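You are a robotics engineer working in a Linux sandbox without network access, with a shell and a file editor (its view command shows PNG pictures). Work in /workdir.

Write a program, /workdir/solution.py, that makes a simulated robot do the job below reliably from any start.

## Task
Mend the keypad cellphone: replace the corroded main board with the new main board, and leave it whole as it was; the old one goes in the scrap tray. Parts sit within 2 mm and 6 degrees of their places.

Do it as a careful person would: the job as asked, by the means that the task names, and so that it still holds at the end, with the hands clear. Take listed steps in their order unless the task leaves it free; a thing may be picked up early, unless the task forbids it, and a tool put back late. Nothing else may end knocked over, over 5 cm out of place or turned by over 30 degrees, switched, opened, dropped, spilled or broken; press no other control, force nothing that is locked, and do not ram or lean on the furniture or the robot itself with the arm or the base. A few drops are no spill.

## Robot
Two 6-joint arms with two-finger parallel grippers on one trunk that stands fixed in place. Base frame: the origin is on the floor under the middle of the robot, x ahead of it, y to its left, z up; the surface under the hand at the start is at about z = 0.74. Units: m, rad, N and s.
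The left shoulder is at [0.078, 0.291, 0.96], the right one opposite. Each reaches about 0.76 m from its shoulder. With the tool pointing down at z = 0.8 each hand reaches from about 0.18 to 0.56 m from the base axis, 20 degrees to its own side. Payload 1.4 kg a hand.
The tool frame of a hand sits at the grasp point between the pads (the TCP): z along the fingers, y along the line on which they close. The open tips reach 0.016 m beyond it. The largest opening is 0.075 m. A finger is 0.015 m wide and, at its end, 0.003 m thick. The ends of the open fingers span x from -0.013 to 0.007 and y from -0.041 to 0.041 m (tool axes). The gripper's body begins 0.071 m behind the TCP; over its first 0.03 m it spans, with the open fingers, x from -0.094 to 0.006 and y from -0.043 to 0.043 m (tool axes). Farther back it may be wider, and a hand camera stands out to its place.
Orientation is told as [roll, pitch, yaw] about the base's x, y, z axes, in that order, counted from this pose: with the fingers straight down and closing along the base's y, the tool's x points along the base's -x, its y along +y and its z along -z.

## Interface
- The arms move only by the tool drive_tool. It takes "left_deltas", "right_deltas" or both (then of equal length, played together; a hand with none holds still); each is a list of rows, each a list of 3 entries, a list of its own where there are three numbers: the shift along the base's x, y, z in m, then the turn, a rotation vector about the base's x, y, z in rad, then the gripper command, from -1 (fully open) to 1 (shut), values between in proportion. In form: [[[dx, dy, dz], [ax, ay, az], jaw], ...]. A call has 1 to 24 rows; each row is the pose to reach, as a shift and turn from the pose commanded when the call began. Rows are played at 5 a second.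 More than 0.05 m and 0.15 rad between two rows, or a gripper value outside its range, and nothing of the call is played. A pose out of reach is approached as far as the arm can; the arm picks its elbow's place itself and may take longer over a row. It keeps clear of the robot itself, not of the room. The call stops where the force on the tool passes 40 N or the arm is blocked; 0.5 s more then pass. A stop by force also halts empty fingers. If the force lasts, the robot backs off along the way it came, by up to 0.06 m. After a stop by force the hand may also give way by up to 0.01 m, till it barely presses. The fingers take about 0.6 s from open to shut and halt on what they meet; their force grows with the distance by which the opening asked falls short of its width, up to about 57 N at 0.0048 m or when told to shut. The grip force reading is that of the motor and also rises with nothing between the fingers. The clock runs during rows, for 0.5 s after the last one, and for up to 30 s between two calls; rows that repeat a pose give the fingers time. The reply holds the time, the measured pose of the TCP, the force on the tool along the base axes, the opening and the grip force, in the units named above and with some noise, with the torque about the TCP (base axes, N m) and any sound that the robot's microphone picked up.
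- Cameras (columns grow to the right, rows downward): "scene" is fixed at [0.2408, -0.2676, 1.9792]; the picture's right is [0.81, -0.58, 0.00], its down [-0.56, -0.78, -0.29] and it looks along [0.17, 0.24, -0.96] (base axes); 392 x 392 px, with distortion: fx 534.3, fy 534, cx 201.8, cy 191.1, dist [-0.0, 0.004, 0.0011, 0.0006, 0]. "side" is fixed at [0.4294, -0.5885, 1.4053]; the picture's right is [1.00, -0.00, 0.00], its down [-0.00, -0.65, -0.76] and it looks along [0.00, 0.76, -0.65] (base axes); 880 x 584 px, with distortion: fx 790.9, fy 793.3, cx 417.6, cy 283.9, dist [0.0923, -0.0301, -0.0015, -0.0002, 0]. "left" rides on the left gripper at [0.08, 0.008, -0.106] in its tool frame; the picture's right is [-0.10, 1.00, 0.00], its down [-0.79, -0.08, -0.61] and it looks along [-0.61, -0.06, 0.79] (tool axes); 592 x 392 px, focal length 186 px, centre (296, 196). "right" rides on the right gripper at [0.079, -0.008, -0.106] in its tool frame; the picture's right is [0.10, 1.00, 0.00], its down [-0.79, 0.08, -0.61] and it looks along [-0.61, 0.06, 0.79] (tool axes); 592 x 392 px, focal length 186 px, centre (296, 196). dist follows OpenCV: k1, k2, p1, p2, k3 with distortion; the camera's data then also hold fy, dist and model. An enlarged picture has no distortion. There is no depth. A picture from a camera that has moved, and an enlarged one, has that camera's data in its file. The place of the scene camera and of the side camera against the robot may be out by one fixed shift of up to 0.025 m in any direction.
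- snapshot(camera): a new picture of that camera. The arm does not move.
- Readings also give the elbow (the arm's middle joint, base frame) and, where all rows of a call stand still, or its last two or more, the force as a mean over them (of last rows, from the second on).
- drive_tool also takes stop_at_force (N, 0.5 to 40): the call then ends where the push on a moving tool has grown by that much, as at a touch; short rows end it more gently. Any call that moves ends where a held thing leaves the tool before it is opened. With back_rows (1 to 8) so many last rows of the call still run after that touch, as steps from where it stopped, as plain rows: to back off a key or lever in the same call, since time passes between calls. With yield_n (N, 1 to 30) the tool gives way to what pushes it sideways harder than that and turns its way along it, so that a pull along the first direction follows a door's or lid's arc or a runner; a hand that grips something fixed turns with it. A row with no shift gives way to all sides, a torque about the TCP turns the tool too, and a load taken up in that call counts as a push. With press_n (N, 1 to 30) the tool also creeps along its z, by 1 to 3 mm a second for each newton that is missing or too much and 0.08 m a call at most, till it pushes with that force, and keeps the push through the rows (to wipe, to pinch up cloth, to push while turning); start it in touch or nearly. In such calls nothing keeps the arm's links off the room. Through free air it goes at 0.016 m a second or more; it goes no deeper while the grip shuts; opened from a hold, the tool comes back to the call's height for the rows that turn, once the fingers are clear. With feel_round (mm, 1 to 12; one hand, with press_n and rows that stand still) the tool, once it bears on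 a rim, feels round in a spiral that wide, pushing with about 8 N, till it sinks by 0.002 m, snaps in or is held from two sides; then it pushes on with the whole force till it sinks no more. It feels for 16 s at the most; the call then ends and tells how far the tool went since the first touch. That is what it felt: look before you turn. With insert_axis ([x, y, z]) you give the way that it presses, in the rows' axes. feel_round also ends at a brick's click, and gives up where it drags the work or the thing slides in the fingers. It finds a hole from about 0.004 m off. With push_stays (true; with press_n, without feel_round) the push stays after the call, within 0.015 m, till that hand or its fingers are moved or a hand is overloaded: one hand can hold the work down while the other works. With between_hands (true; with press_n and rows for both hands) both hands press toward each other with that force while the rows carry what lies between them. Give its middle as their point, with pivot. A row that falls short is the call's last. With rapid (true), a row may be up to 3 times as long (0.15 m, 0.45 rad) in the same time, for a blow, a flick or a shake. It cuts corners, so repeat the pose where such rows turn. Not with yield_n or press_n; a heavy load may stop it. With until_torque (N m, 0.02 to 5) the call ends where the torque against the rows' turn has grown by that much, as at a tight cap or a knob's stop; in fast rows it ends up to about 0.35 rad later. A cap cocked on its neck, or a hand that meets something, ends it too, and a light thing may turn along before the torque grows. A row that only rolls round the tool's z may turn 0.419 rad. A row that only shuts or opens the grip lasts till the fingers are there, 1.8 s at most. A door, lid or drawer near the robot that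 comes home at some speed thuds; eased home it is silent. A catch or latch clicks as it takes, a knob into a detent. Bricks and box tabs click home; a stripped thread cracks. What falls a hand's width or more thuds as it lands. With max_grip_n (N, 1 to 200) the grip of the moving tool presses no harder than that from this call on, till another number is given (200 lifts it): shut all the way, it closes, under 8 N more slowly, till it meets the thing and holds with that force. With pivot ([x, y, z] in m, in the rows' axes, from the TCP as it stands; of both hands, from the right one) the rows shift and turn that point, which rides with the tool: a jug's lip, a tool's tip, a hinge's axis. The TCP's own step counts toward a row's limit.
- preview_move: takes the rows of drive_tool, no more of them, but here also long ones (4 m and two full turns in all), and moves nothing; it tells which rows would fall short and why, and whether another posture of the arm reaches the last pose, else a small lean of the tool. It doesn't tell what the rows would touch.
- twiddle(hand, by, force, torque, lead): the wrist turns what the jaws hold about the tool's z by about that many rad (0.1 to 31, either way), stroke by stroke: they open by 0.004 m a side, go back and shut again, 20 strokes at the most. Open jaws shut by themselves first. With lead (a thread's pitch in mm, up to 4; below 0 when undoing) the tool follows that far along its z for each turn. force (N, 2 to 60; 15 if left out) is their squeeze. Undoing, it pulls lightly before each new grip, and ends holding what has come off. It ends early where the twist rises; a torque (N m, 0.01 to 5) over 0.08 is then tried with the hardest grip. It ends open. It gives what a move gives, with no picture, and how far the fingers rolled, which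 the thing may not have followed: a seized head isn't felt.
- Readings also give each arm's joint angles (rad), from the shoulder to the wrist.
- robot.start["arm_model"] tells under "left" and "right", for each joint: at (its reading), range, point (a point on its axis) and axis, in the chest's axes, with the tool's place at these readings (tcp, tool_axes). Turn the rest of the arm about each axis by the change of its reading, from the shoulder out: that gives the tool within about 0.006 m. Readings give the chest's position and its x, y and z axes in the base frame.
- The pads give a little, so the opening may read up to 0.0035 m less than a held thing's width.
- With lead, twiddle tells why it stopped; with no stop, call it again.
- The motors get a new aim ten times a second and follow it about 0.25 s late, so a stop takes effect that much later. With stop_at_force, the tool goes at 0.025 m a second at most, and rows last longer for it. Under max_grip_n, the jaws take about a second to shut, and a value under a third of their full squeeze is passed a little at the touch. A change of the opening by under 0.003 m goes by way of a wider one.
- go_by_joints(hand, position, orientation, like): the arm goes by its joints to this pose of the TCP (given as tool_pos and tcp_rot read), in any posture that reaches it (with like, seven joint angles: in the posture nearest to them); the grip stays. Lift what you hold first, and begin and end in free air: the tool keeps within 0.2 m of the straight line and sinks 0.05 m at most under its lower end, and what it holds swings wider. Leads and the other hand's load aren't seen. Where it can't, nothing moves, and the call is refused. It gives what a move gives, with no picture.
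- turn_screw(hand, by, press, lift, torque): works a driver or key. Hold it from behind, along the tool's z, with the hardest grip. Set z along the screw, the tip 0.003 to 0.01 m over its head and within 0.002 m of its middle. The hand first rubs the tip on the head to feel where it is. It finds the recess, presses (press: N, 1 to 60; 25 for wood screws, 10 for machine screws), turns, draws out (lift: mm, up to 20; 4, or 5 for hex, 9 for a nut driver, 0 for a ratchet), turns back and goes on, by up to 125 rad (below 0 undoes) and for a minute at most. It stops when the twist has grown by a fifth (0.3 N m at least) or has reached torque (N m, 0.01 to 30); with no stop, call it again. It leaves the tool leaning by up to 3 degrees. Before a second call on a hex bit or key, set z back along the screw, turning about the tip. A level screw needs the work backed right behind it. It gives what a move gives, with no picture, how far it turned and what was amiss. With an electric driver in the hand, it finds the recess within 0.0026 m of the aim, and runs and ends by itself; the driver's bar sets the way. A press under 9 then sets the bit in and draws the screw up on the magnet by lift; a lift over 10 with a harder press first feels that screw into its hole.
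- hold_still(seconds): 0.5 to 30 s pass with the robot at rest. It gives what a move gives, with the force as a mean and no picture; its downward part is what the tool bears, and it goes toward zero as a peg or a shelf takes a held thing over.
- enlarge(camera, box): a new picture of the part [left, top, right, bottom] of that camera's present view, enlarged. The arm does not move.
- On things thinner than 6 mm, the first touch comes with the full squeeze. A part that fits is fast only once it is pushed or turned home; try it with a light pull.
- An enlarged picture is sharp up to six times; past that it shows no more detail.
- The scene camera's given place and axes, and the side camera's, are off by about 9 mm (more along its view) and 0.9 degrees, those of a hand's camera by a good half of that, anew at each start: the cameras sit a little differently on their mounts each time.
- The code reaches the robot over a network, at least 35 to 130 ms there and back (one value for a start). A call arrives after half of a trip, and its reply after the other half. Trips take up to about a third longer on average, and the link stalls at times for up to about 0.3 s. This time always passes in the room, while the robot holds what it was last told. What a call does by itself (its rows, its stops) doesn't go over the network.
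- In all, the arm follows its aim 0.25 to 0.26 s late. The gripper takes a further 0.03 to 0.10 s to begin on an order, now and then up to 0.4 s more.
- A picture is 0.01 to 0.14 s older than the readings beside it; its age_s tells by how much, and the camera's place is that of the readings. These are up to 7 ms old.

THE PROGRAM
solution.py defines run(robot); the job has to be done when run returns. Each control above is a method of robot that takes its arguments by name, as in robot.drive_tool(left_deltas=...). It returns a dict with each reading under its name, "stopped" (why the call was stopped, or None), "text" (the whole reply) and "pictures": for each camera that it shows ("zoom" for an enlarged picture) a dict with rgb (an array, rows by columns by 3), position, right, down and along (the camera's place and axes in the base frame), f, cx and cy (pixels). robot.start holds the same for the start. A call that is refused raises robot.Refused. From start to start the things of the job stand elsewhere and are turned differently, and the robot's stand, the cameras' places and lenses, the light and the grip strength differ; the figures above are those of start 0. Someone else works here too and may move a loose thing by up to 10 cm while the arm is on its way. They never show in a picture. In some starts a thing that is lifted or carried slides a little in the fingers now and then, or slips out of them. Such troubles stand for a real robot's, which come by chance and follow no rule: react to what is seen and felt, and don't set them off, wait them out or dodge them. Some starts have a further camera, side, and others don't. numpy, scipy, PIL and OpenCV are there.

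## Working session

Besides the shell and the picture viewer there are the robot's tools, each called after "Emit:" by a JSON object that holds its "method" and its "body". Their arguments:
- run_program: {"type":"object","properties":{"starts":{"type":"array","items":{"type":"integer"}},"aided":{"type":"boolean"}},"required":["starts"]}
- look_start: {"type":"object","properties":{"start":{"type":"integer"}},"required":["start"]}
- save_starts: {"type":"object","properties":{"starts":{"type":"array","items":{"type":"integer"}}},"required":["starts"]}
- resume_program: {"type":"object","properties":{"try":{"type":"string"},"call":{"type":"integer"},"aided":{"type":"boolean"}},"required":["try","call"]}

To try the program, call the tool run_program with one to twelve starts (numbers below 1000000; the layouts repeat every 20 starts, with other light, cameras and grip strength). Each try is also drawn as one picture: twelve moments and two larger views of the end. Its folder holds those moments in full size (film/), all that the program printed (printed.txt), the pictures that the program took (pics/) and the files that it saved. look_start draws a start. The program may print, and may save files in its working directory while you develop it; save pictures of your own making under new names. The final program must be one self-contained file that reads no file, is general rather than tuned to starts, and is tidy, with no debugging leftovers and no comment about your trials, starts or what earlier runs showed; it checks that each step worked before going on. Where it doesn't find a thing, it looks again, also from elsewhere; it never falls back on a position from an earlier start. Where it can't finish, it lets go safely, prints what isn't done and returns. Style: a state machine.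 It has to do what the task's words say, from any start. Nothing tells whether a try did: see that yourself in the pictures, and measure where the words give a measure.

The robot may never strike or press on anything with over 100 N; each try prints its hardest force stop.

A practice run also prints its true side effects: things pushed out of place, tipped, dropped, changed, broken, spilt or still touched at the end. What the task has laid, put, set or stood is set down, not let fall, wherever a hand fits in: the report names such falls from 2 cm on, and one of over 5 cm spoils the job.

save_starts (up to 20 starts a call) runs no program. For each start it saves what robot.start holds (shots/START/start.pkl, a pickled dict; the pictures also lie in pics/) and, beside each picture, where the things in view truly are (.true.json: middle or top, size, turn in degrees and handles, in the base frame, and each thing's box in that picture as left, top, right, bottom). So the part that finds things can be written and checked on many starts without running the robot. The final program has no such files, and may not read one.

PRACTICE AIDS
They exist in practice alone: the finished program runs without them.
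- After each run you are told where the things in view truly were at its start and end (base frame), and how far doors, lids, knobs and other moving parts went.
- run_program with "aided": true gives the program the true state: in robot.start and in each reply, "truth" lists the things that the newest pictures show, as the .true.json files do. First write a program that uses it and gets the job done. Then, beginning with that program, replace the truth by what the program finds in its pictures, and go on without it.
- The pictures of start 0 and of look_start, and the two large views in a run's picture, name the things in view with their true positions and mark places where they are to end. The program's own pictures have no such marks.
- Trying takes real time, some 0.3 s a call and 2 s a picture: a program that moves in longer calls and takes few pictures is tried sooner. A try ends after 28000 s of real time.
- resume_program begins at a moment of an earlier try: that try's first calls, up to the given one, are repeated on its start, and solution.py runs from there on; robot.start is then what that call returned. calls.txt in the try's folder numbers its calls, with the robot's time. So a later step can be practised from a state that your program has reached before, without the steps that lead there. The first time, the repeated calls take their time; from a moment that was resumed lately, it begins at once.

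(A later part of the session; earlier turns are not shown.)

Emit:
{"method": "run_program", "body": {"starts": [60,61,62,63,64,66,67,71,55,58,53,56], "aided": true}}

```text
start 60: the program ran to its end; ended at 381 s after 403 calls; force stops 0; side effects: none; picture: runs/031_start60/film.png
truly, at the start (base frame, m): new main board middle [0.528, -0.016, 0.76], turned -45.0 degrees; front shell middle [0.432, 0.08, 0.771], turned -45.0 degrees; orange back cover middle [0.432, 0.08, 0.78], turned -45.0 degrees; scrap top [0.571, -0.101, 0.752], turned 133.0 degrees; phone holder middle [0.432, 0.08, 0.758], turned -45.0 degrees; repair board middle [0.418, 0.066, 0.748], turned -45.0 degrees; repair leaflet middle [0.599, 0.252, 0.873], turned -45.0 degrees; scrap tray middle [0.571, -0.101, 0.76], turned 133.0 degrees
truly, at the end (base frame, m): new main board middle [0.432, 0.08, 0.776], turned -45.0 degrees; keypad phone battery middle [0.415, 0.064, 0.779], turned -45.0 degrees; loudspeaker middle [0.464, 0.112, 0.78], turned -45.0 degrees; front shell middle [0.432, 0.08, 0.771], turned -45.0 degrees; inner frame middle [0.432, 0.08, 0.778], turned -45.0 degrees; orange back cover middle [0.432, 0.08, 0.78], turned -45.0 degrees; corroded main board middle [0.562, -0.098, 0.756], turned -47.0 degrees; scrap top [0.571, -0.101, 0.752], turned 133.0 degrees; phone holder middle [0.432, 0.08, 0.758], turned -45.0 degrees; repair board middle [0.418, 0.066, 0.748], turned -45.0 degrees; repair leaflet middle [0.599, 0.252, 0.873], turned -45.0 degrees
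carry: the scrap tray isn't under the hand
The phone has its new main board and is closed; the corroded

start 61: the program ran to its end; ended at 404 s after 435 calls; force stops 0; side effects: none; picture: runs/031_start61/film.png
truly, at the start (base frame, m): new main board middle [0.528, -0.016, 0.76], turned -45.0 degrees; front shell middle [0.432, 0.08, 0.771], turned -45.0 degrees; orange back cover middle [0.432, 0.08, 0.78], turned -45.0 degrees; scrap top [0.612, -0.1, 0.752], turned -45.0 degrees; phone holder middle [0.432, 0.08, 0.758], turned -45.0 degrees; repair board middle [0.418, 0.066, 0.748], turned -45.0 degrees; repair leaflet middle [0.607, 0.247, 0.873], turned -49.0 degrees; scrap tray middle [0.612, -0.1, 0.76], turned -45.0 degrees
truly, at the end (base frame, m): new main board middle [0.432, 0.08, 0.776], turned -45.0 degrees; keypad phone battery middle [0.416, 0.064, 0.779], turned -45.0 degrees; loudspeaker middle [0.464, 0.112, 0.78], turned -45.0 degrees; front shell middle [0.432, 0.08, 0.771], turned -45.0 degrees; inner frame middle [0.432, 0.08, 0.778], turned -45.0 degrees; orange back cover middle [0.432, 0.08, 0.78], turned -45.0 degrees; corroded main board middle [0.615, -0.097, 0.756], turned -46.0 degrees; scrap top [0.612, -0.1, 0.752], turned -45.0 degrees; phone holder middle [0.432, 0.08, 0.758], turned -45.0 degrees; repair board middle [0.418, 0.066, 0.748], turned -45.0 degrees; repair leaflet middle [0.607, 0.247, 0.873], turned -49.0 degrees
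carry: the scrap tray isn't under the hand
The phone has its new main board and is closed; the corroded

start 62: the program ran to its end; ended at 1107 s after 900 calls; force stops 0; side effects: none; picture: runs/031_start62/film.png
truly, at the start (base frame, m): new main board middle [0.598, 0.055, 0.76], turned -45.0 degrees; front shell middle [0.503, 0.151, 0.771], turned -45.0 degrees; orange back cover middle [0.503, 0.151, 0.78], turned -45.0 degrees; scrap top [0.683, -0.03, 0.752], turned -45.0 degrees; phone holder middle [0.503, 0.151, 0.758], turned -45.0 degrees; repair board middle [0.489, 0.136, 0.748], turned -45.0 degrees; repair leaflet middle [0.674, 0.319, 0.873], turned -48.0 degrees
truly, at the end (base frame, m): new main board middle [0.598, 0.055, 0.76], turned -45.0 degrees; keypad phone battery middle [0.41, 0.21, 0.762], turned -45.0 degrees; loudspeaker middle [0.458, 0.259, 0.762], turned -45.0 degrees; front shell middle [0.503, 0.15, 0.771], turned -45.0 degrees; inner frame middle [0.427, 0.227, 0.76], turned -45.0 degrees; orange back cover middle [0.374, 0.288, 0.756], turned -45.0 degrees; corroded main board middle [0.317, 0.341, 0.752], turned -44.0 degrees; scrap top [0.683, -0.03, 0.752], turned -45.0 degrees; phone holder middle [0.503, 0.15, 0.758], turned -45.0 degrees; repair board middle [0.489, 0.136, 0.748], turned -45.0 degrees
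Not in place: corroded main board, new main board, inner fra

start 63: the program ran to its end; ended at 442 s after 434 calls; force stops 0; side effects: none; picture: runs/031_start63/film.png
truly, at the start (base frame, m): new main board middle [0.528, -0.015, 0.76], turned -45.0 degrees; front shell middle [0.432, 0.08, 0.771], turned -45.0 degrees; orange back cover middle [0.432, 0.08, 0.78], turned -45.0 degrees; scrap top [0.612, -0.1, 0.752], turned -45.0 degrees; phone holder middle [0.432, 0.08, 0.758], turned -45.0 degrees; repair board middle [0.418, 0.066, 0.748], turned -45.0 degrees; repair leaflet middle [0.598, 0.246, 0.873], turned -45.0 degrees; scrap tray middle [0.612, -0.1, 0.76], turned -45.0 degrees
truly, at the end (base frame, m): new main board middle [0.432, 0.08, 0.776], turned -45.0 degrees; keypad phone battery middle [0.416, 0.064, 0.779], turned -45.0 degrees; loudspeaker middle [0.464, 0.112, 0.78], turned -44.0 degrees; front shell middle [0.432, 0.08, 0.771], turned -45.0 degrees; inner frame middle [0.432, 0.08, 0.778], turned -45.0 degrees; orange back cover middle [0.432, 0.08, 0.78], turned -45.0 degrees; corroded main board middle [0.609, -0.102, 0.756], turned -44.0 degrees; scrap top [0.612, -0.1, 0.752], turned -45.0 degrees; phone holder middle [0.432, 0.08, 0.758], turned -45.0 degrees; repair board middle [0.418, 0.066, 0.748], turned -45.0 degrees; repair leaflet middle [0.598, 0.246, 0.873], turned -45.0 degrees
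carry: the scrap tray isn't under the hand
The phone has its new main board and is closed; the corroded

start 64: the program ran to its end; ended at 420 s after 405 calls; force stops 0; side effects: none; picture: runs/031_start64/film.png
truly, at the start (base frame, m): new main board middle [0.457, 0.055, 0.76], turned -45.0 degrees; front shell middle [0.361, 0.151, 0.771], turned -45.0 degrees; orange back cover middle [0.361, 0.151, 0.78], turned -45.0 degrees; scrap top [0.542, -0.029, 0.752], turned -45.0 degrees; phone holder middle [0.361, 0.151, 0.758], turned -45.0 degrees; repair board middle [0.347, 0.137, 0.748], turned -45.0 degrees; repair leaflet middle [0.539, 0.315, 0.873], turned -48.0 degrees; scrap tray middle [0.542, -0.029, 0.76], turned -45.0 degrees
truly, at the end (base frame, m): new main board middle [0.361, 0.151, 0.776], turned -45.0 degrees; keypad phone battery middle [0.345, 0.135, 0.779], turned -45.0 degrees; loudspeaker middle [0.393, 0.182, 0.78], turned -45.0 degrees; front shell middle [0.361, 0.151, 0.771], turned -45.0 degrees; inner frame middle [0.361, 0.151, 0.778], turned -45.0 degrees; orange back cover middle [0.361, 0.151, 0.78], turned -44.0 degrees; corroded main board middle [0.534, -0.024, 0.756], turned -45.0 degrees; scrap top [0.542, -0.03, 0.752], turned -45.0 degrees; phone holder middle [0.361, 0.151, 0.758], turned -45.0 degrees; repair board middle [0.347, 0.137, 0.748], turned -45.0 degrees; repair leaflet middle [0.539, 0.315, 0.873], turned -48.0 degrees
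carry: the scrap tray isn't under the hand
The phone has its new main board and is closed; the corroded

start 66: the program ran to its end; ended at 552 s after 519 calls; force stops 0; side effects: none; picture: runs/031_start66/film.png
truly, at the start (base frame, m): new main board middle [0.598, -0.016, 0.76], turned -45.0 degrees; front shell middle [0.503, 0.08, 0.771], turned -45.0 degrees; orange back cover middle [0.503, 0.08, 0.78], turned -45.0 degrees; scrap top [0.683, -0.1, 0.752], turned -45.0 degrees; phone holder middle [0.503, 0.08, 0.758], turned -45.0 degrees; repair board middle [0.489, 0.066, 0.748], turned -45.0 degrees; repair leaflet middle [0.657, 0.255, 0.873], turned -47.0 degrees; scrap tray middle [0.683, -0.1, 0.76], turned -45.0 degrees
truly, at the end (base frame, m): new main board middle [0.502, 0.08, 0.776], turned -45.0 degrees; keypad phone battery middle [0.486, 0.064, 0.779], turned -45.0 degrees; loudspeaker middle [0.534, 0.112, 0.78], turned -45.0 degrees; front shell middle [0.503, 0.08, 0.771], turned -45.0 degrees; inner frame middle [0.503, 0.08, 0.778], turned -45.0 degrees; orange back cover middle [0.503, 0.08, 0.78], turned -45.0 degrees; corroded main board middle [0.68, -0.101, 0.756], turned -46.0 degrees; scrap top [0.683, -0.1, 0.752], turned -45.0 degrees; phone holder middle [0.503, 0.08, 0.758], turned -45.0 degrees; repair board middle [0.489, 0.066, 0.748], turned -45.0 degrees
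carry: the scrap tray isn't under the hand
carry: the scrap tray isn't under the hand
The phone has its new main board and is closed; the corroded

start 67: the program ran to its end; ended at 444 s after 448 calls; force stops 0; side effects: none; picture: runs/031_start67/film.png
truly, at the start (base frame, m): new main board middle [0.528, -0.015, 0.76], turned -45.0 degrees; front shell middle [0.432, 0.08, 0.771], turned -45.0 degrees; orange back cover middle [0.432, 0.08, 0.78], turned -45.0 degrees; scrap top [0.612, -0.1, 0.752], turned -45.0 degrees; phone holder middle [0.432, 0.08, 0.758], turned -45.0 degrees; repair board middle [0.418, 0.066, 0.748], turned -45.0 degrees; repair leaflet middle [0.608, 0.247, 0.873], turned -45.0 degrees; scrap tray middle [0.612, -0.1, 0.76], turned -45.0 degrees
truly, at the end (base frame, m): new main board middle [0.432, 0.08, 0.776], turned -45.0 degrees; keypad phone battery middle [0.416, 0.064, 0.779], turned -45.0 degrees; loudspeaker middle [0.464, 0.112, 0.78], turned -45.0 degrees; front shell middle [0.432, 0.08, 0.771], turned -45.0 degrees; inner frame middle [0.432, 0.08, 0.778], turned -45.0 degrees; orange back cover middle [0.432, 0.08, 0.78], turned -45.0 degrees; corroded main board middle [0.608, -0.099, 0.756], turned -46.0 degrees; scrap top [0.612, -0.1, 0.752], turned -45.0 degrees; phone holder middle [0.432, 0.08, 0.758], turned -45.0 degrees; repair board middle [0.418, 0.066, 0.748], turned -45.0 degrees; repair leaflet middle [0.608, 0.247, 0.873], turned -45.0 degrees
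carry: the scrap tray isn't under the hand
carry: the battery isn't in its seat
The phone has its new main board and is closed; the corroded

start 71: the program ran to its end; ended at 511 s after 483 calls; force stops 0; side effects: none; picture: runs/031_start71/film.png
truly, at the start (base frame, m): new main board middle [0.563, 0.091, 0.76], turned -45.0 degrees; front shell middle [0.467, 0.186, 0.771], turned -45.0 degrees; orange back cover middle [0.467, 0.186, 0.78], turned -45.0 degrees; scrap top [0.637, 0.028, 0.752], turned -53.0 degrees; phone holder middle [0.467, 0.186, 0.758], turned -45.0 degrees; repair board middle [0.453, 0.172, 0.748], turned -45.0 degrees; repair leaflet middle [0.628, 0.364, 0.873], turned -48.0 degrees; scrap tray middle [0.637, 0.028, 0.76], turned -53.0 degrees
truly, at the end (base frame, m): new main board middle [0.467, 0.186, 0.776], turned -45.0 degrees; keypad phone battery middle [0.451, 0.169, 0.779], turned -45.0 degrees; loudspeaker middle [0.499, 0.218, 0.78], turned -44.0 degrees; front shell middle [0.467, 0.186, 0.771], turned -45.0 degrees; inner frame middle [0.467, 0.186, 0.778], turned -44.0 degrees; orange back cover middle [0.467, 0.186, 0.78], turned -45.0 degrees; corroded main board middle [0.636, 0.032, 0.756], turned -53.0 degrees; scrap top [0.637, 0.028, 0.752], turned -53.0 degrees; phone holder middle [0.467, 0.186, 0.758], turned -45.0 degrees; repair board middle [0.453, 0.172, 0.748], turned -45.0 degrees; repair leaflet middle [0.628, 0.364, 0.873], turned -48.0 degrees
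carry: the scrap tray isn't under the hand
The phone has its new main board and is closed; the corroded

start 55: the program ran to its end; ended at 408 s after 403 calls; force stops 0; side effects: none; picture: runs/031_start55/film.png
truly, at the start (base frame, m): new main board middle [0.563, -0.051, 0.76], turned -45.0 degrees; front shell middle [0.467, 0.045, 0.771], turned -45.0 degrees; orange back cover middle [0.467, 0.045, 0.78], turned -45.0 degrees; scrap top [0.648, -0.136, 0.752], turned -45.0 degrees; repair board middle [0.453, 0.031, 0.748], turned -45.0 degrees; phone holder middle [0.467, 0.045, 0.758], turned -45.0 degrees; folded teal t-shirt middle [-0.077, 0.603, 0.769], turned -44.0 degrees; folded teal t-shirt middle [-0.073, 0.594, 0.749], turned -46.0 degrees
truly, at the end (base frame, m): new main board middle [0.468, 0.045, 0.776], turned -45.0 degrees; keypad phone battery middle [0.451, 0.029, 0.779], turned -45.0 degrees; loudspeaker middle [0.499, 0.077, 0.78], turned -45.0 degrees; front shell middle [0.468, 0.045, 0.771], turned -45.0 degrees; inner frame middle [0.468, 0.045, 0.778], turned -45.0 degrees; orange back cover middle [0.468, 0.045, 0.78], turned -45.0 degrees; corroded main board middle [0.642, -0.143, 0.756], turned -43.0 degrees; scrap top [0.648, -0.136, 0.752], turned -45.0 degrees; repair leaflet middle [0.622, 0.22, 0.873], turned -47.0 degrees; phone holder middle [0.468, 0.045, 0.758], turned -45.0 degrees; repair board middle [0.453, 0.031, 0.748], turned -45.0 degrees
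carry: the scrap tray isn't under the hand
The phone has its new main board and is closed; the corroded

start 58: the program ran to its end; ended at 441 s after 428 calls; force stops 0; side effects: none; picture: runs/031_start58/film.png
truly, at the start (base frame, m): new main board middle [0.492, 0.02, 0.76], turned -45.0 degrees; front shell middle [0.397, 0.115, 0.771], turned -45.0 degrees; orange back cover middle [0.397, 0.115, 0.78], turned -45.0 degrees; scrap top [0.577, -0.065, 0.752], turned -45.0 degrees; phone holder middle [0.397, 0.115, 0.758], turned -45.0 degrees; repair board middle [0.383, 0.101, 0.748], turned -45.0 degrees; repair leaflet middle [0.554, 0.296, 0.873], turned -43.0 degrees; scrap tray middle [0.577, -0.065, 0.76], turned -45.0 degrees
truly, at the end (base frame, m): new main board middle [0.396, 0.115, 0.776], turned -45.0 degrees; keypad phone battery middle [0.38, 0.099, 0.779], turned -45.0 degrees; loudspeaker middle [0.428, 0.147, 0.78], turned -45.0 degrees; front shell middle [0.397, 0.115, 0.771], turned -45.0 degrees; inner frame middle [0.397, 0.115, 0.778], turned -45.0 degrees; orange back cover middle [0.397, 0.115, 0.78], turned -45.0 degrees; corroded main board middle [0.573, -0.063, 0.756], turned -44.0 degrees; scrap top [0.577, -0.065, 0.752], turned -45.0 degrees; phone holder middle [0.397, 0.115, 0.758], turned -45.0 degrees; repair leaflet middle [0.554, 0.296, 0.873], turned -43.0 degrees; repair board middle [0.383, 0.101, 0.748], turned -45.0 degrees
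carry: the scrap tray isn't under the hand
The phone has its new main board and is closed; the corroded

start 53: the program ran to its end; ended at 523 s after 487 calls; force stops 0; side effects: none; picture: runs/031_start53/film.png
truly, at the start (base frame, m): new main board middle [0.563, 0.02, 0.76], turned -45.0 degrees; front shell middle [0.467, 0.115, 0.771], turned -45.0 degrees; orange back cover middle [0.467, 0.115, 0.78], turned -45.0 degrees; scrap top [0.648, -0.065, 0.752], turned -45.0 degrees; phone holder middle [0.467, 0.115, 0.758], turned -45.0 degrees; repair board middle [0.453, 0.101, 0.748], turned -45.0 degrees; repair leaflet middle [0.635, 0.288, 0.873], turned -43.0 degrees; scrap tray middle [0.648, -0.065, 0.76], turned -45.0 degrees
truly, at the end (base frame, m): new main board middle [0.466, 0.115, 0.776], turned -45.0 degrees; keypad phone battery middle [0.45, 0.099, 0.779], turned -45.0 degrees; loudspeaker middle [0.498, 0.147, 0.78], turned -45.0 degrees; front shell middle [0.467, 0.115, 0.771], turned -45.0 degrees; inner frame middle [0.467, 0.115, 0.778], turned -45.0 degrees; orange back cover middle [0.467, 0.115, 0.78], turned -45.0 degrees; corroded main board middle [0.639, -0.064, 0.756], turned -45.0 degrees; scrap top [0.648, -0.065, 0.752], turned -45.0 degrees; phone holder middle [0.467, 0.115, 0.758], turned -45.0 degrees; repair board middle [0.453, 0.101, 0.748], turned -45.0 degrees; repair leaflet middle [0.635, 0.288, 0.873], turned -43.0 degrees
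reach: the fingers don't get round the back cover
carry: the scrap tray isn't under the hand
The phone has its new main board and is closed; the corroded

start 56: the program ran to its end; ended at 514 s after 497 calls; force stops 0; side effects: none; picture: runs/031_start56/film.png
truly, at the start (base frame, m): new main board middle [0.563, 0.091, 0.76], turned -45.0 degrees; front shell middle [0.467, 0.186, 0.771], turned -45.0 degrees; orange back cover middle [0.467, 0.186, 0.78], turned -45.0 degrees; scrap top [0.648, 0.006, 0.752], turned -45.0 degrees; phone holder middle [0.467, 0.186, 0.758], turned -45.0 degrees; repair board middle [0.453, 0.172, 0.748], turned -45.0 degrees; repair leaflet middle [0.642, 0.351, 0.873], turned -44.0 degrees; scrap tray middle [0.648, 0.006, 0.76], turned -45.0 degrees
truly, at the end (base frame, m): new main board middle [0.467, 0.186, 0.776], turned -45.0 degrees; keypad phone battery middle [0.451, 0.17, 0.779], turned -45.0 degrees; loudspeaker middle [0.499, 0.218, 0.78], turned -45.0 degrees; front shell middle [0.467, 0.186, 0.771], turned -45.0 degrees; inner frame middle [0.467, 0.186, 0.778], turned -45.0 degrees; orange back cover middle [0.467, 0.186, 0.78], turned -45.0 degrees; corroded main board middle [0.655, -0.013, 0.756], turned -54.0 degrees; scrap top [0.657, -0.005, 0.752], turned -44.0 degrees; phone holder middle [0.467, 0.186, 0.758], turned -45.0 degrees; repair board middle [0.453, 0.172, 0.748], turned -45.0 degrees; repair leaflet middle [0.642, 0.351, 0.873], turned -44.0 degrees
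rd
carry: the scrap tray isn't under the hand
reach: the new main board has moved under the fingers
carry: the left hand can't reach so far
The phone has its new main board and is closed; the corroded
```

```bash
cd /workdir/dev; ls -la; wc -l p*.py; cat p5_world.py
```

```text
total 488
drwxr-xr-x 8 agent agent  4096 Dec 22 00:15 .
drwxr-xr-x 7 agent agent  4096 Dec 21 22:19 ..
-rw-r--r-- 1 agent agent   697 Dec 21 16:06 a1.py
-rw-r--r-- 1 agent agent  1176 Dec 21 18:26 a10.py
-rw-r--r-- 1 agent agent   522 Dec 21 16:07 a2.py
-rw-r--r-- 1 agent agent   265 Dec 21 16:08 a3.py
-rw-r--r-- 1 agent agent   974 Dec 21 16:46 a4.py
-rw-r--r-- 1 agent agent   525 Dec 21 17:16 a5.py
-rw-r--r-- 1 agent agent   494 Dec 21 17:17 a6.py
-rw-r--r-- 1 agent agent   575 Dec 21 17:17 a7.py
-rw-r--r-- 1 agent agent   989 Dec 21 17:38 a8.py
-rw-r--r-- 1 agent agent  1320 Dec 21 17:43 a9.py
-rwxr-xr-x 1 agent agent   259 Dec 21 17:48 build.sh
-rw-r--r-- 1 agent agent 14320 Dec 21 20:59 cal.pkl
-rw-r--r-- 1 agent agent  6452 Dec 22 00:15 dbg.py
-rw-r--r-- 1 agent agent   904 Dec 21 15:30 e1.py
-rw-r--r-- 1 agent agent  1269 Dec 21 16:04 e10.py
-rw-r--r-- 1 agent agent  3314 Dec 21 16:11 e11.py
-rw-r--r-- 1 agent agent  1224 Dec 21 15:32 e2.py
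-rw-r--r-- 1 agent agent   717 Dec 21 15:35 e3.py
-rw-r--r-- 1 agent agent   829 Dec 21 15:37 e4.py
-rw-r--r-- 1 agent agent   500 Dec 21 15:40 e5.py
-rw-r--r-- 1 agent agent   984 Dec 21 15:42 e6.py
-rw-r--r-- 1 agent agent   778 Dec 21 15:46 e7.py
-rw-r--r-- 1 agent agent   479 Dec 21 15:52 e8.py
-rw-r--r-- 1 agent agent   833 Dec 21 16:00 e9.py
-rw-r--r-- 1 agent agent  8237 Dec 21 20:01 e_a.py
-rw-r--r-- 1 agent agent 14437 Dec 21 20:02 e_b.py
-rw-r--r-- 1 agent agent  3367 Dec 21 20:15 e_c.py
-rw-r--r-- 1 agent agent  3210 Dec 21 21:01 e_d.py
-rw-r--r-- 1 agent agent   183 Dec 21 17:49 ed.py
-rw-r--r-- 1 agent agent   971 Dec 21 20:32 fl.py
-rw-r--r-- 1 agent agent   499 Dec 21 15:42 geo.py
-rw-r--r-- 1 agent agent  1331 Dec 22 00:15 inj.py
-rw-r--r-- 1 agent agent  2365 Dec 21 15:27 kin.py
-rwxr-xr-x 1 agent agent   223 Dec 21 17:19 lg.sh
-rw-r--r-- 1 agent agent 33957 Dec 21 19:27 lib.py
-rw-r--r-- 1 agent agent  3226 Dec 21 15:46 lib0.py
-rwxr-xr-x 1 agent agent    76 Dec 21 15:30 mk.sh
-rw-r--r-- 1 agent agent   326 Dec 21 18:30 mkres.py
-rw-r--r-- 1 agent agent  1049 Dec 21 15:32 mont.py
-rw-r--r-- 1 agent agent  3052 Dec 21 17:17 opt.py
-rw-r--r-- 1 agent agent  1835 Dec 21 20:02 p1_base.py
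-rw-r--r-- 1 agent agent  3863 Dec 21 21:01 p2a_model.py
-rw-r--r-- 1 agent agent  4573 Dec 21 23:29 p2b_parts.py
-rw-r--r-- 1 agent agent 13406 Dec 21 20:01 p3_vision.py
-rw-r--r-- 1 agent agent 13366 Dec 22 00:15 p4_arm.py
-rw-r--r-- 1 agent agent  9658 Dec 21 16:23 p4_old.py
-rw-r--r-- 1 agent agent 11741 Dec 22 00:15 p5_world.py
-rw-r--r-- 1 agent agent 26149 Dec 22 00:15 p6_task.py
-rw-r--r-- 1 agent agent  1694 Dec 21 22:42 rp.py
-rw-r--r-- 1 agent agent  1177 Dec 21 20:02 sm.py
-rw-r--r-- 1 agent agent   502 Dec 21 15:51 t1.py
-rw-r--r-- 1 agent agent   687 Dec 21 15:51 t2.py
-rw-r--r-- 1 agent agent  1868 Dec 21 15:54 t3.py
-rw-r--r-- 1 agent agent   702 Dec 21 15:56 t4.py
-rw-r--r-- 1 agent agent   774 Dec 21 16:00 t5.py
drwxr-xr-x 2 agent agent  4096 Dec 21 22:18 v1
drwxr-xr-x 2 agent agent  4096 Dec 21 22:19 v2
drwxr-xr-x 2 agent agent  4096 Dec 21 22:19 v3
drwxr-xr-x 2 agent agent  4096 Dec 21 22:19 v4
drwxr-xr-x 2 agent agent  4096 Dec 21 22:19 v5
drwxr-xr-x 2 agent agent  4096 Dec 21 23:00 v6
-rw-r--r-- 1 agent agent  2420 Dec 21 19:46 vt.py
-rw-r--r-- 1 agent agent   954 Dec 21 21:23 w1.py
-rw-r--r-- 1 agent agent   432 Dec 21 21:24 w2.py
-rw-r--r-- 1 agent agent   865 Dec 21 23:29 w3.py
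-rw-r--r-- 1 agent agent  1378 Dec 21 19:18 x1.py
-rw-r--r-- 1 agent agent  1198 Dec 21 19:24 x2.py
-rw-r--r-- 1 agent agent  1564 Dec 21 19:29 x3.py
-rw-r--r-- 1 agent agent   861 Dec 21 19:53 x4.py
-rw-r--r-- 1 agent agent   916 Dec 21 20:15 x5.py
-rw-r--r-- 1 agent agent   747 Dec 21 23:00 x6.py
-rw-r--r-- 1 agent agent   631 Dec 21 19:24 y1.py
-rw-r--r-- 1 agent agent   387 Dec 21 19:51 y10.py
-rw-r--r-- 1 agent agent   487 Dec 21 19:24 y2.py
-rw-r--r-- 1 agent agent  1560 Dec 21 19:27 y3.py
-rw-r--r-- 1 agent agent   595 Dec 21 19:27 y4.py
-rw-r--r-- 1 agent agent   758 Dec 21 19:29 y5.py
-rw-r--r-- 1 agent agent   658 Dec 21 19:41 y6.py
-rw-r--r-- 1 agent agent  1163 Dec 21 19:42 y7.py
-rw-r--r-- 1 agent agent   327 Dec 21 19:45 y8.py
-rw-r--r-- 1 agent agent  1283 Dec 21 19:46 y9.py
-rw-r--r-- 1 agent agent   912 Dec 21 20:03 z1.py
-rw-r--r-- 1 agent agent  1421 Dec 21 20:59 z2.py
-rw-r--r-- 1 agent agent   774 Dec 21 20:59 z3.py
-rw-r--r-- 1 agent agent   529 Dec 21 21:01 z4.py
   78 p1_base.py
   83 p2a_model.py
  113 p2b_parts.py
  244 p3_vision.py
  282 p4_arm.py
  202 p4_old.py
  229 p5_world.py
  562 p6_task.py
 1793 total


# ---------------------------------------------------------------- what is where

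# seat: the part's pose in the phone, or in the frame for a rider; guide: the height over the seat at which it meets
# the part below; play: how far off it still goes in; lift: the height at which it is carried; handle: where the
# fingertips go; widths: the width of the grip for each yaw of the hand.
Handling = namedtuple("Handling", "seat guide play lift handle widths")
BOARD_HANDLING = Handling(shift(-0.2, 0.4, 24), 5.0, 1.3, 40, (0, 18, 2.0), {90: 26, 0: 20, -90: 26, 180: 20})
HANDLING = {
    COVER: Handling(shift(0, -0.2, 24.1), 11.5, 1.0, 46, (0, 0, 4.5), {90: 54, -90: 54}),
    SPEAKER: Handling(shift(0, 45, 2.7), 4.0, 0.8, 44, (0, 0, 4.5), {90: 22, 0: 16, -90: 22, 180: 16}),
    BATTERY: Handling(shift(0, -23.2, 2.7), 4.0, 0.8, 44, (0, 0, 2.5), {90: 34, -90: 34}),
    FRAME: Handling(shift(0, 0.5, 24.6), 7.0, 0.8, 41, (0, 16, 2.9), {90: 47, -90: 47}),
    NEW: BOARD_HANDLING,
    OLD: BOARD_HANDLING,
}
RIDERS = (BATTERY, SPEAKER)
STACK = (NEW, FRAME, BATTERY, SPEAKER, COVER)
LATCHING = (FRAME, COVER)
BELOW = {FRAME: (NEW,), COVER: (FRAME, *RIDERS)}


def misfit(part, pose, seat):
    """How far a part's corners are beside their places at the most, and how far above them at the least and most."""
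    corners = part.corners(np.eye(4))[::2]
    error = moved(inv(seat) @ pose, corners) - corners
    return np.abs(error[:, :2]).max(), error[:, 2].min(), error[:, 2].max()


def overlap(thing, pose, other, other_pose, margin=0.0):
    """Whether two things overlap as seen from above, the first with a margin round it."""
    outlines = [cv2.convexHull(corners[:, :2].astype(np.float32))
                for corners in (thing.corners(pose, margin), other.corners(other_pose))]
    return cv2.intersectConvexConvex(*outlines)[0] > 5


def find_phone(camera):
    """The holder's pose in the base frame and the camera's pose beside it, from the orange cover; None if not seen."""
    picture = camera.snapshot()
    hue, saturation, value = cv2.split(cv2.cvtColor(np.clip(picture.rgb / 255, 0, 1), cv2.COLOR_RGB2HSV))
    orange = (hue > 10) & (hue < 42) & (saturation > 0.5) & (value > 0.2)
    _, _, stats, middles = cv2.connectedComponentsWithStats(orange.astype(np.uint8))
    blobs = []
    for area, middle in zip(stats[1:, cv2.CC_STAT_AREA], middles[1:]):
        ray = picture.pose[:3, :3] @ picture.rays(middle)
        depth = (TABLE_HEIGHT + 39 - picture.pose[2, 3]) / min(ray[2], -0.1)
        share = area * (depth / picture.f) ** 2 / (COVER.size[0] * COVER.size[1])
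        if 0.25 < share < 3:
            blobs.append((abs(np.log(share)), middle, depth, picture.pose[:3, 3] + depth * ray))
    for _, middle, depth, point in sorted(blobs, key=lambda blob: blob[0])[:4]:
        close = camera.enlarge(middle + np.array([[-1, -1], [1, 1]]) * 120 * picture.f / depth)
        guess = inv(picture.pose) @ shift(*point - 15 * Z)
        cover = locate([close], COVER, [guess], Screen(camera.fingers()), (20, 20, 20, 2, 2, 20), 35, 180, 2.0, 6)
        screen = Screen(camera.fingers(), [(cover.pose, COVER)])
        holder = refine([close], BENCH, cover.pose @ inv(HANDLING[COVER].seat), screen, (3, 3, 3, 1, 1, 1))
        if cover.good and holder.plausible:
            pose = picture.pose @ holder.pose
            pose[:3, 3] += (pose[:3, 3] - picture.pose[:3, 3]) * (
                (TABLE_HEIGHT - pose[2, 3]) / (pose[2, 3] - picture.pose[2, 3]))
            return levelled(pose), inv(holder.pose)
    return None


class World:
    """Where the things are in the bench frame, whose origin is under the middle of the phone.

    The battery and the loudspeaker ride in their bays of the frame. One that has been shaken out lies on its own,
    or is missing, with only a guess at its place.
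    """

    def __init__(self):
        self.lying = {BENCH: np.eye(4), TRAY: shift(255), NEW: shift(135, 0, 7)}
        self.lying.update({part: HANDLING[part].seat for part in (OLD, FRAME, COVER)})
        self.missing = {}
        self.held = self.hand = self.grip = None
        self.overseers = []

    def __getitem__(self, thing):
        if thing is self.held:
            return self.hand.pose @ self.grip
        return self.seat(thing) if self.riding(thing) else {**self.missing, **self.lying}[thing]

    def __setitem__(self, thing, pose):
        if thing in (TRAY, SPEAKER) and abs(heading(inv(self[thing]) @ pose)) > 90:
            pose = pose @ turn(Z, 180)
        if thing is TRAY:
            pose = shift(*pose[:2, 3]) @ turn(Z, heading(pose))
        self.missing.pop(thing, None)
        self.lying[thing] = pose
        if thing is self.held:
            self.grip = inv(self.hand.pose) @ pose
        elif thing in RIDERS and self.in_seat(thing):
            del self.lying[thing]

    def riding(self, part):
        return part not in self.lying and part not in self.missing

    def model(self, thing):
        if thing is not FRAME:
            return thing
        return FRAME.carrying([(rider, HANDLING[rider].seat[:3, 3]) for rider in RIDERS if self.riding(rider)])

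    def seat(self, part):
        """Where a part belongs; the frame has to pass over the can of the board below it."""
        seat = HANDLING[part].seat
        if part in RIDERS:
            seat = self[FRAME] @ seat
        if part is FRAME:
            seat = shift(*np.clip(self[NEW] - HANDLING[NEW].seat, -1, 1)[:2, 3]) @ seat
        return seat

    def in_seat(self, part):
        beside, _, above = misfit(part, self[part], self.seat(part))
        return part not in self.missing and max(beside, above) < (2.1 if part is SPEAKER else 1.7)

    def in_tray(self, part):
        corners = part.corners(inv(self[TRAY]) @ self[part])[::2]
        return bool(np.all(np.abs(corners[:, :2]) < TRAY.size[:2] / 2) and np.ptp(corners[:, 2]) < 16)

    def take(self, hand, part):
        """The part is gripped; what lies loose on it may come along or stay behind."""
        self.lying[part] = self[part]
        self.held, self.hand, self.grip = part, hand, inv(hand.pose) @ self[part]
        for rider in RIDERS:
            if part is FRAME and rider in self.lying and overlap(part, self[part], rider, self[rider]):
                self.missing[rider] = self.lying.pop(rider)

    def leave(self):
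        if self.held:
            self.lying[self.held], self.held = self[self.held], None

    def lose(self):
        """The held part has fallen onto what lies under it."""
        part, pose = self.held, levelled(self[self.held])
        pose[2, 3] = min(pose[2, 3], self.top(pose[:3, 3], 0, part))
        self.lying[part], self.held = pose, None

    def top(self, point, margin, but):
        """The height of the highest thing within a margin round a point."""
        height = 0.0
        for thing in self.lying:
            local = moved(inv(self[thing]), point)
            for low, high in self.model(thing).boxes if thing is not but else ():
                if np.all((local > low - margin)[:2] & (local < high + margin)[:2]):
                    height = max(height, moved(self[thing], [*np.clip(local, low, high)[:2], high[2]])[2])
        return height

    def screen(self, camera, but):
        view = inv(camera.eye)
        return Screen(camera.fingers(),
                      [(view @ self[thing], self.model(thing)) for thing in self.lying if thing is not but])

    def bare_bench(self):
        """The holder with those of the rests and of the front shell that nothing lies on."""
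        loads = [(REST, place) for place in REST_PLACES if not self.top(place, 0, BENCH)]
        if not any(norm(self[part][:2, 3]) < 45 and self[part][2, 3] < 28 for part in (OLD, NEW, FRAME, COVER)):
            loads.append((SHELL, np.zeros(3)))
        return HOLDER.carrying(loads)

    def register(self, hand, pictures, radius):
        """Correct the hand's pose by the holder as its camera sees it. Where the fit is poor it is sought farther
        off and at other heights, but the shorter the way that the hand has gone, the more its readings count."""
        view, screen = inv(hand.eye), self.screen(hand, BENCH)
        model = self.bare_bench()
        doubt = np.array([1, 1, 1, 0.3, 0.3, 0.3]) * min(0.8 + 0.03 * hand.roamed, radius, 12)
        lead = 1.2 if hand.roamed < 80 else 0.3
        fit = refine(pictures, model, view, screen, doubt) if hand.roamed < 80 else Fit(view)
        for lifts in ([0], [-1, 1, -2, 2]):
            if fit.support < 0.78:
                guesses = [view @ shift(z=lift * (2.5 + radius / 6)) for lift in lifts]
                other = locate(pictures, model, guesses, screen, doubt, radius + 4, radius / 8, 1.5 + radius / 50)
                fit = other if other.merit > fit.merit + lead else fit
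        fit.good &= fit.count > 80
        if fit.good:
            hand.correct(inv(fit.pose))
        return fit

    def glimpse(self, camera, pictures, thing, pose, radius):
        """The best fit of a thing within a radius of a pose."""
        doubt = np.array([1, 1, 1, 0.8, 0.8, 0.8]) * min(radius, 5)
        return locate(pictures, self.model(thing), [inv(camera.eye) @ pose], self.screen(camera, thing), doubt,
                      radius, radius / 2)

    def sight(self, camera, pictures, thing, pose, radius):
        fit = self.glimpse(camera, pictures, thing, pose, radius)
        if fit.good:
            self[thing] = camera.eye @ fit.pose
        return fit

    def look(self, hand, thing, radius=6):
        """Locate the hand, where it has the holder in view, and a thing that should be about where it was."""
        area, distance = thing.corners(self[thing], radius), abs(self[thing][0, 3])
        if distance < 40 and thing not in RIDERS:
            pictures = [hand.close_up(np.vstack([area, BENCH.corners(np.eye(4), 3)]))]
        else:
            pictures = [hand.close_up(area)] + ([hand.snapshot()] if distance < 210 else [])
        if distance < 210:
            self.register(hand, pictures[::-1], radius)
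        return self.sight(hand, pictures, thing, self[thing], radius)

    def scan(self, camera, thing, middle):
        """Search for a thing at any heading and height round a point. Unless it would be buried under something
        else there, confirm it in a close-up."""
        view = inv(camera.eye)
        picture = camera.close_up(thing.corners(shift(*middle), 110))
        guesses = [view @ shift(*middle, height) for height in ((0,) if thing is TRAY else (3, 16, 29))]
        fit = locate([picture], self.model(thing), guesses, self.screen(camera, thing), (9, 9, 9, 9, 9, 9), 125, 180,
                     min(3.0, thing.size[0] / 15), 8, view @ self[thing])
        pose = camera.eye @ fit.pose
        if fit.count <= 25 or self.top(pose[:3, 3], 0, thing) > pose[2, 3] + thing.size[2] + 8:
            return False
        return self.sight(camera, [camera.close_up(thing.corners(pose, 20))], thing, pose, 8).good

    def scrapped(self, cameras):
        """Whether one of the cameras sees the corroded board lie in the tray; None if none of them sees both."""
        verdict = None
        for camera in cameras:
            if not verdict and all(self.scan(camera, thing, self[TRAY][:2, 3]) for thing in (TRAY, OLD)):
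                verdict = self.in_tray(OLD)
        return verdict

    def muster(self, hand):
        """Check that the riders are still in their bays; tells those that aren't."""
        pictures = [hand.close_up(FRAME.corners(self[FRAME], 6))]
        gone = {rider: self[rider] for rider in filter(self.riding, RIDERS)
                if not self.glimpse(hand, pictures, rider, self[rider], 0.5).good}
        self.missing.update(gone)
        return list(gone)
```

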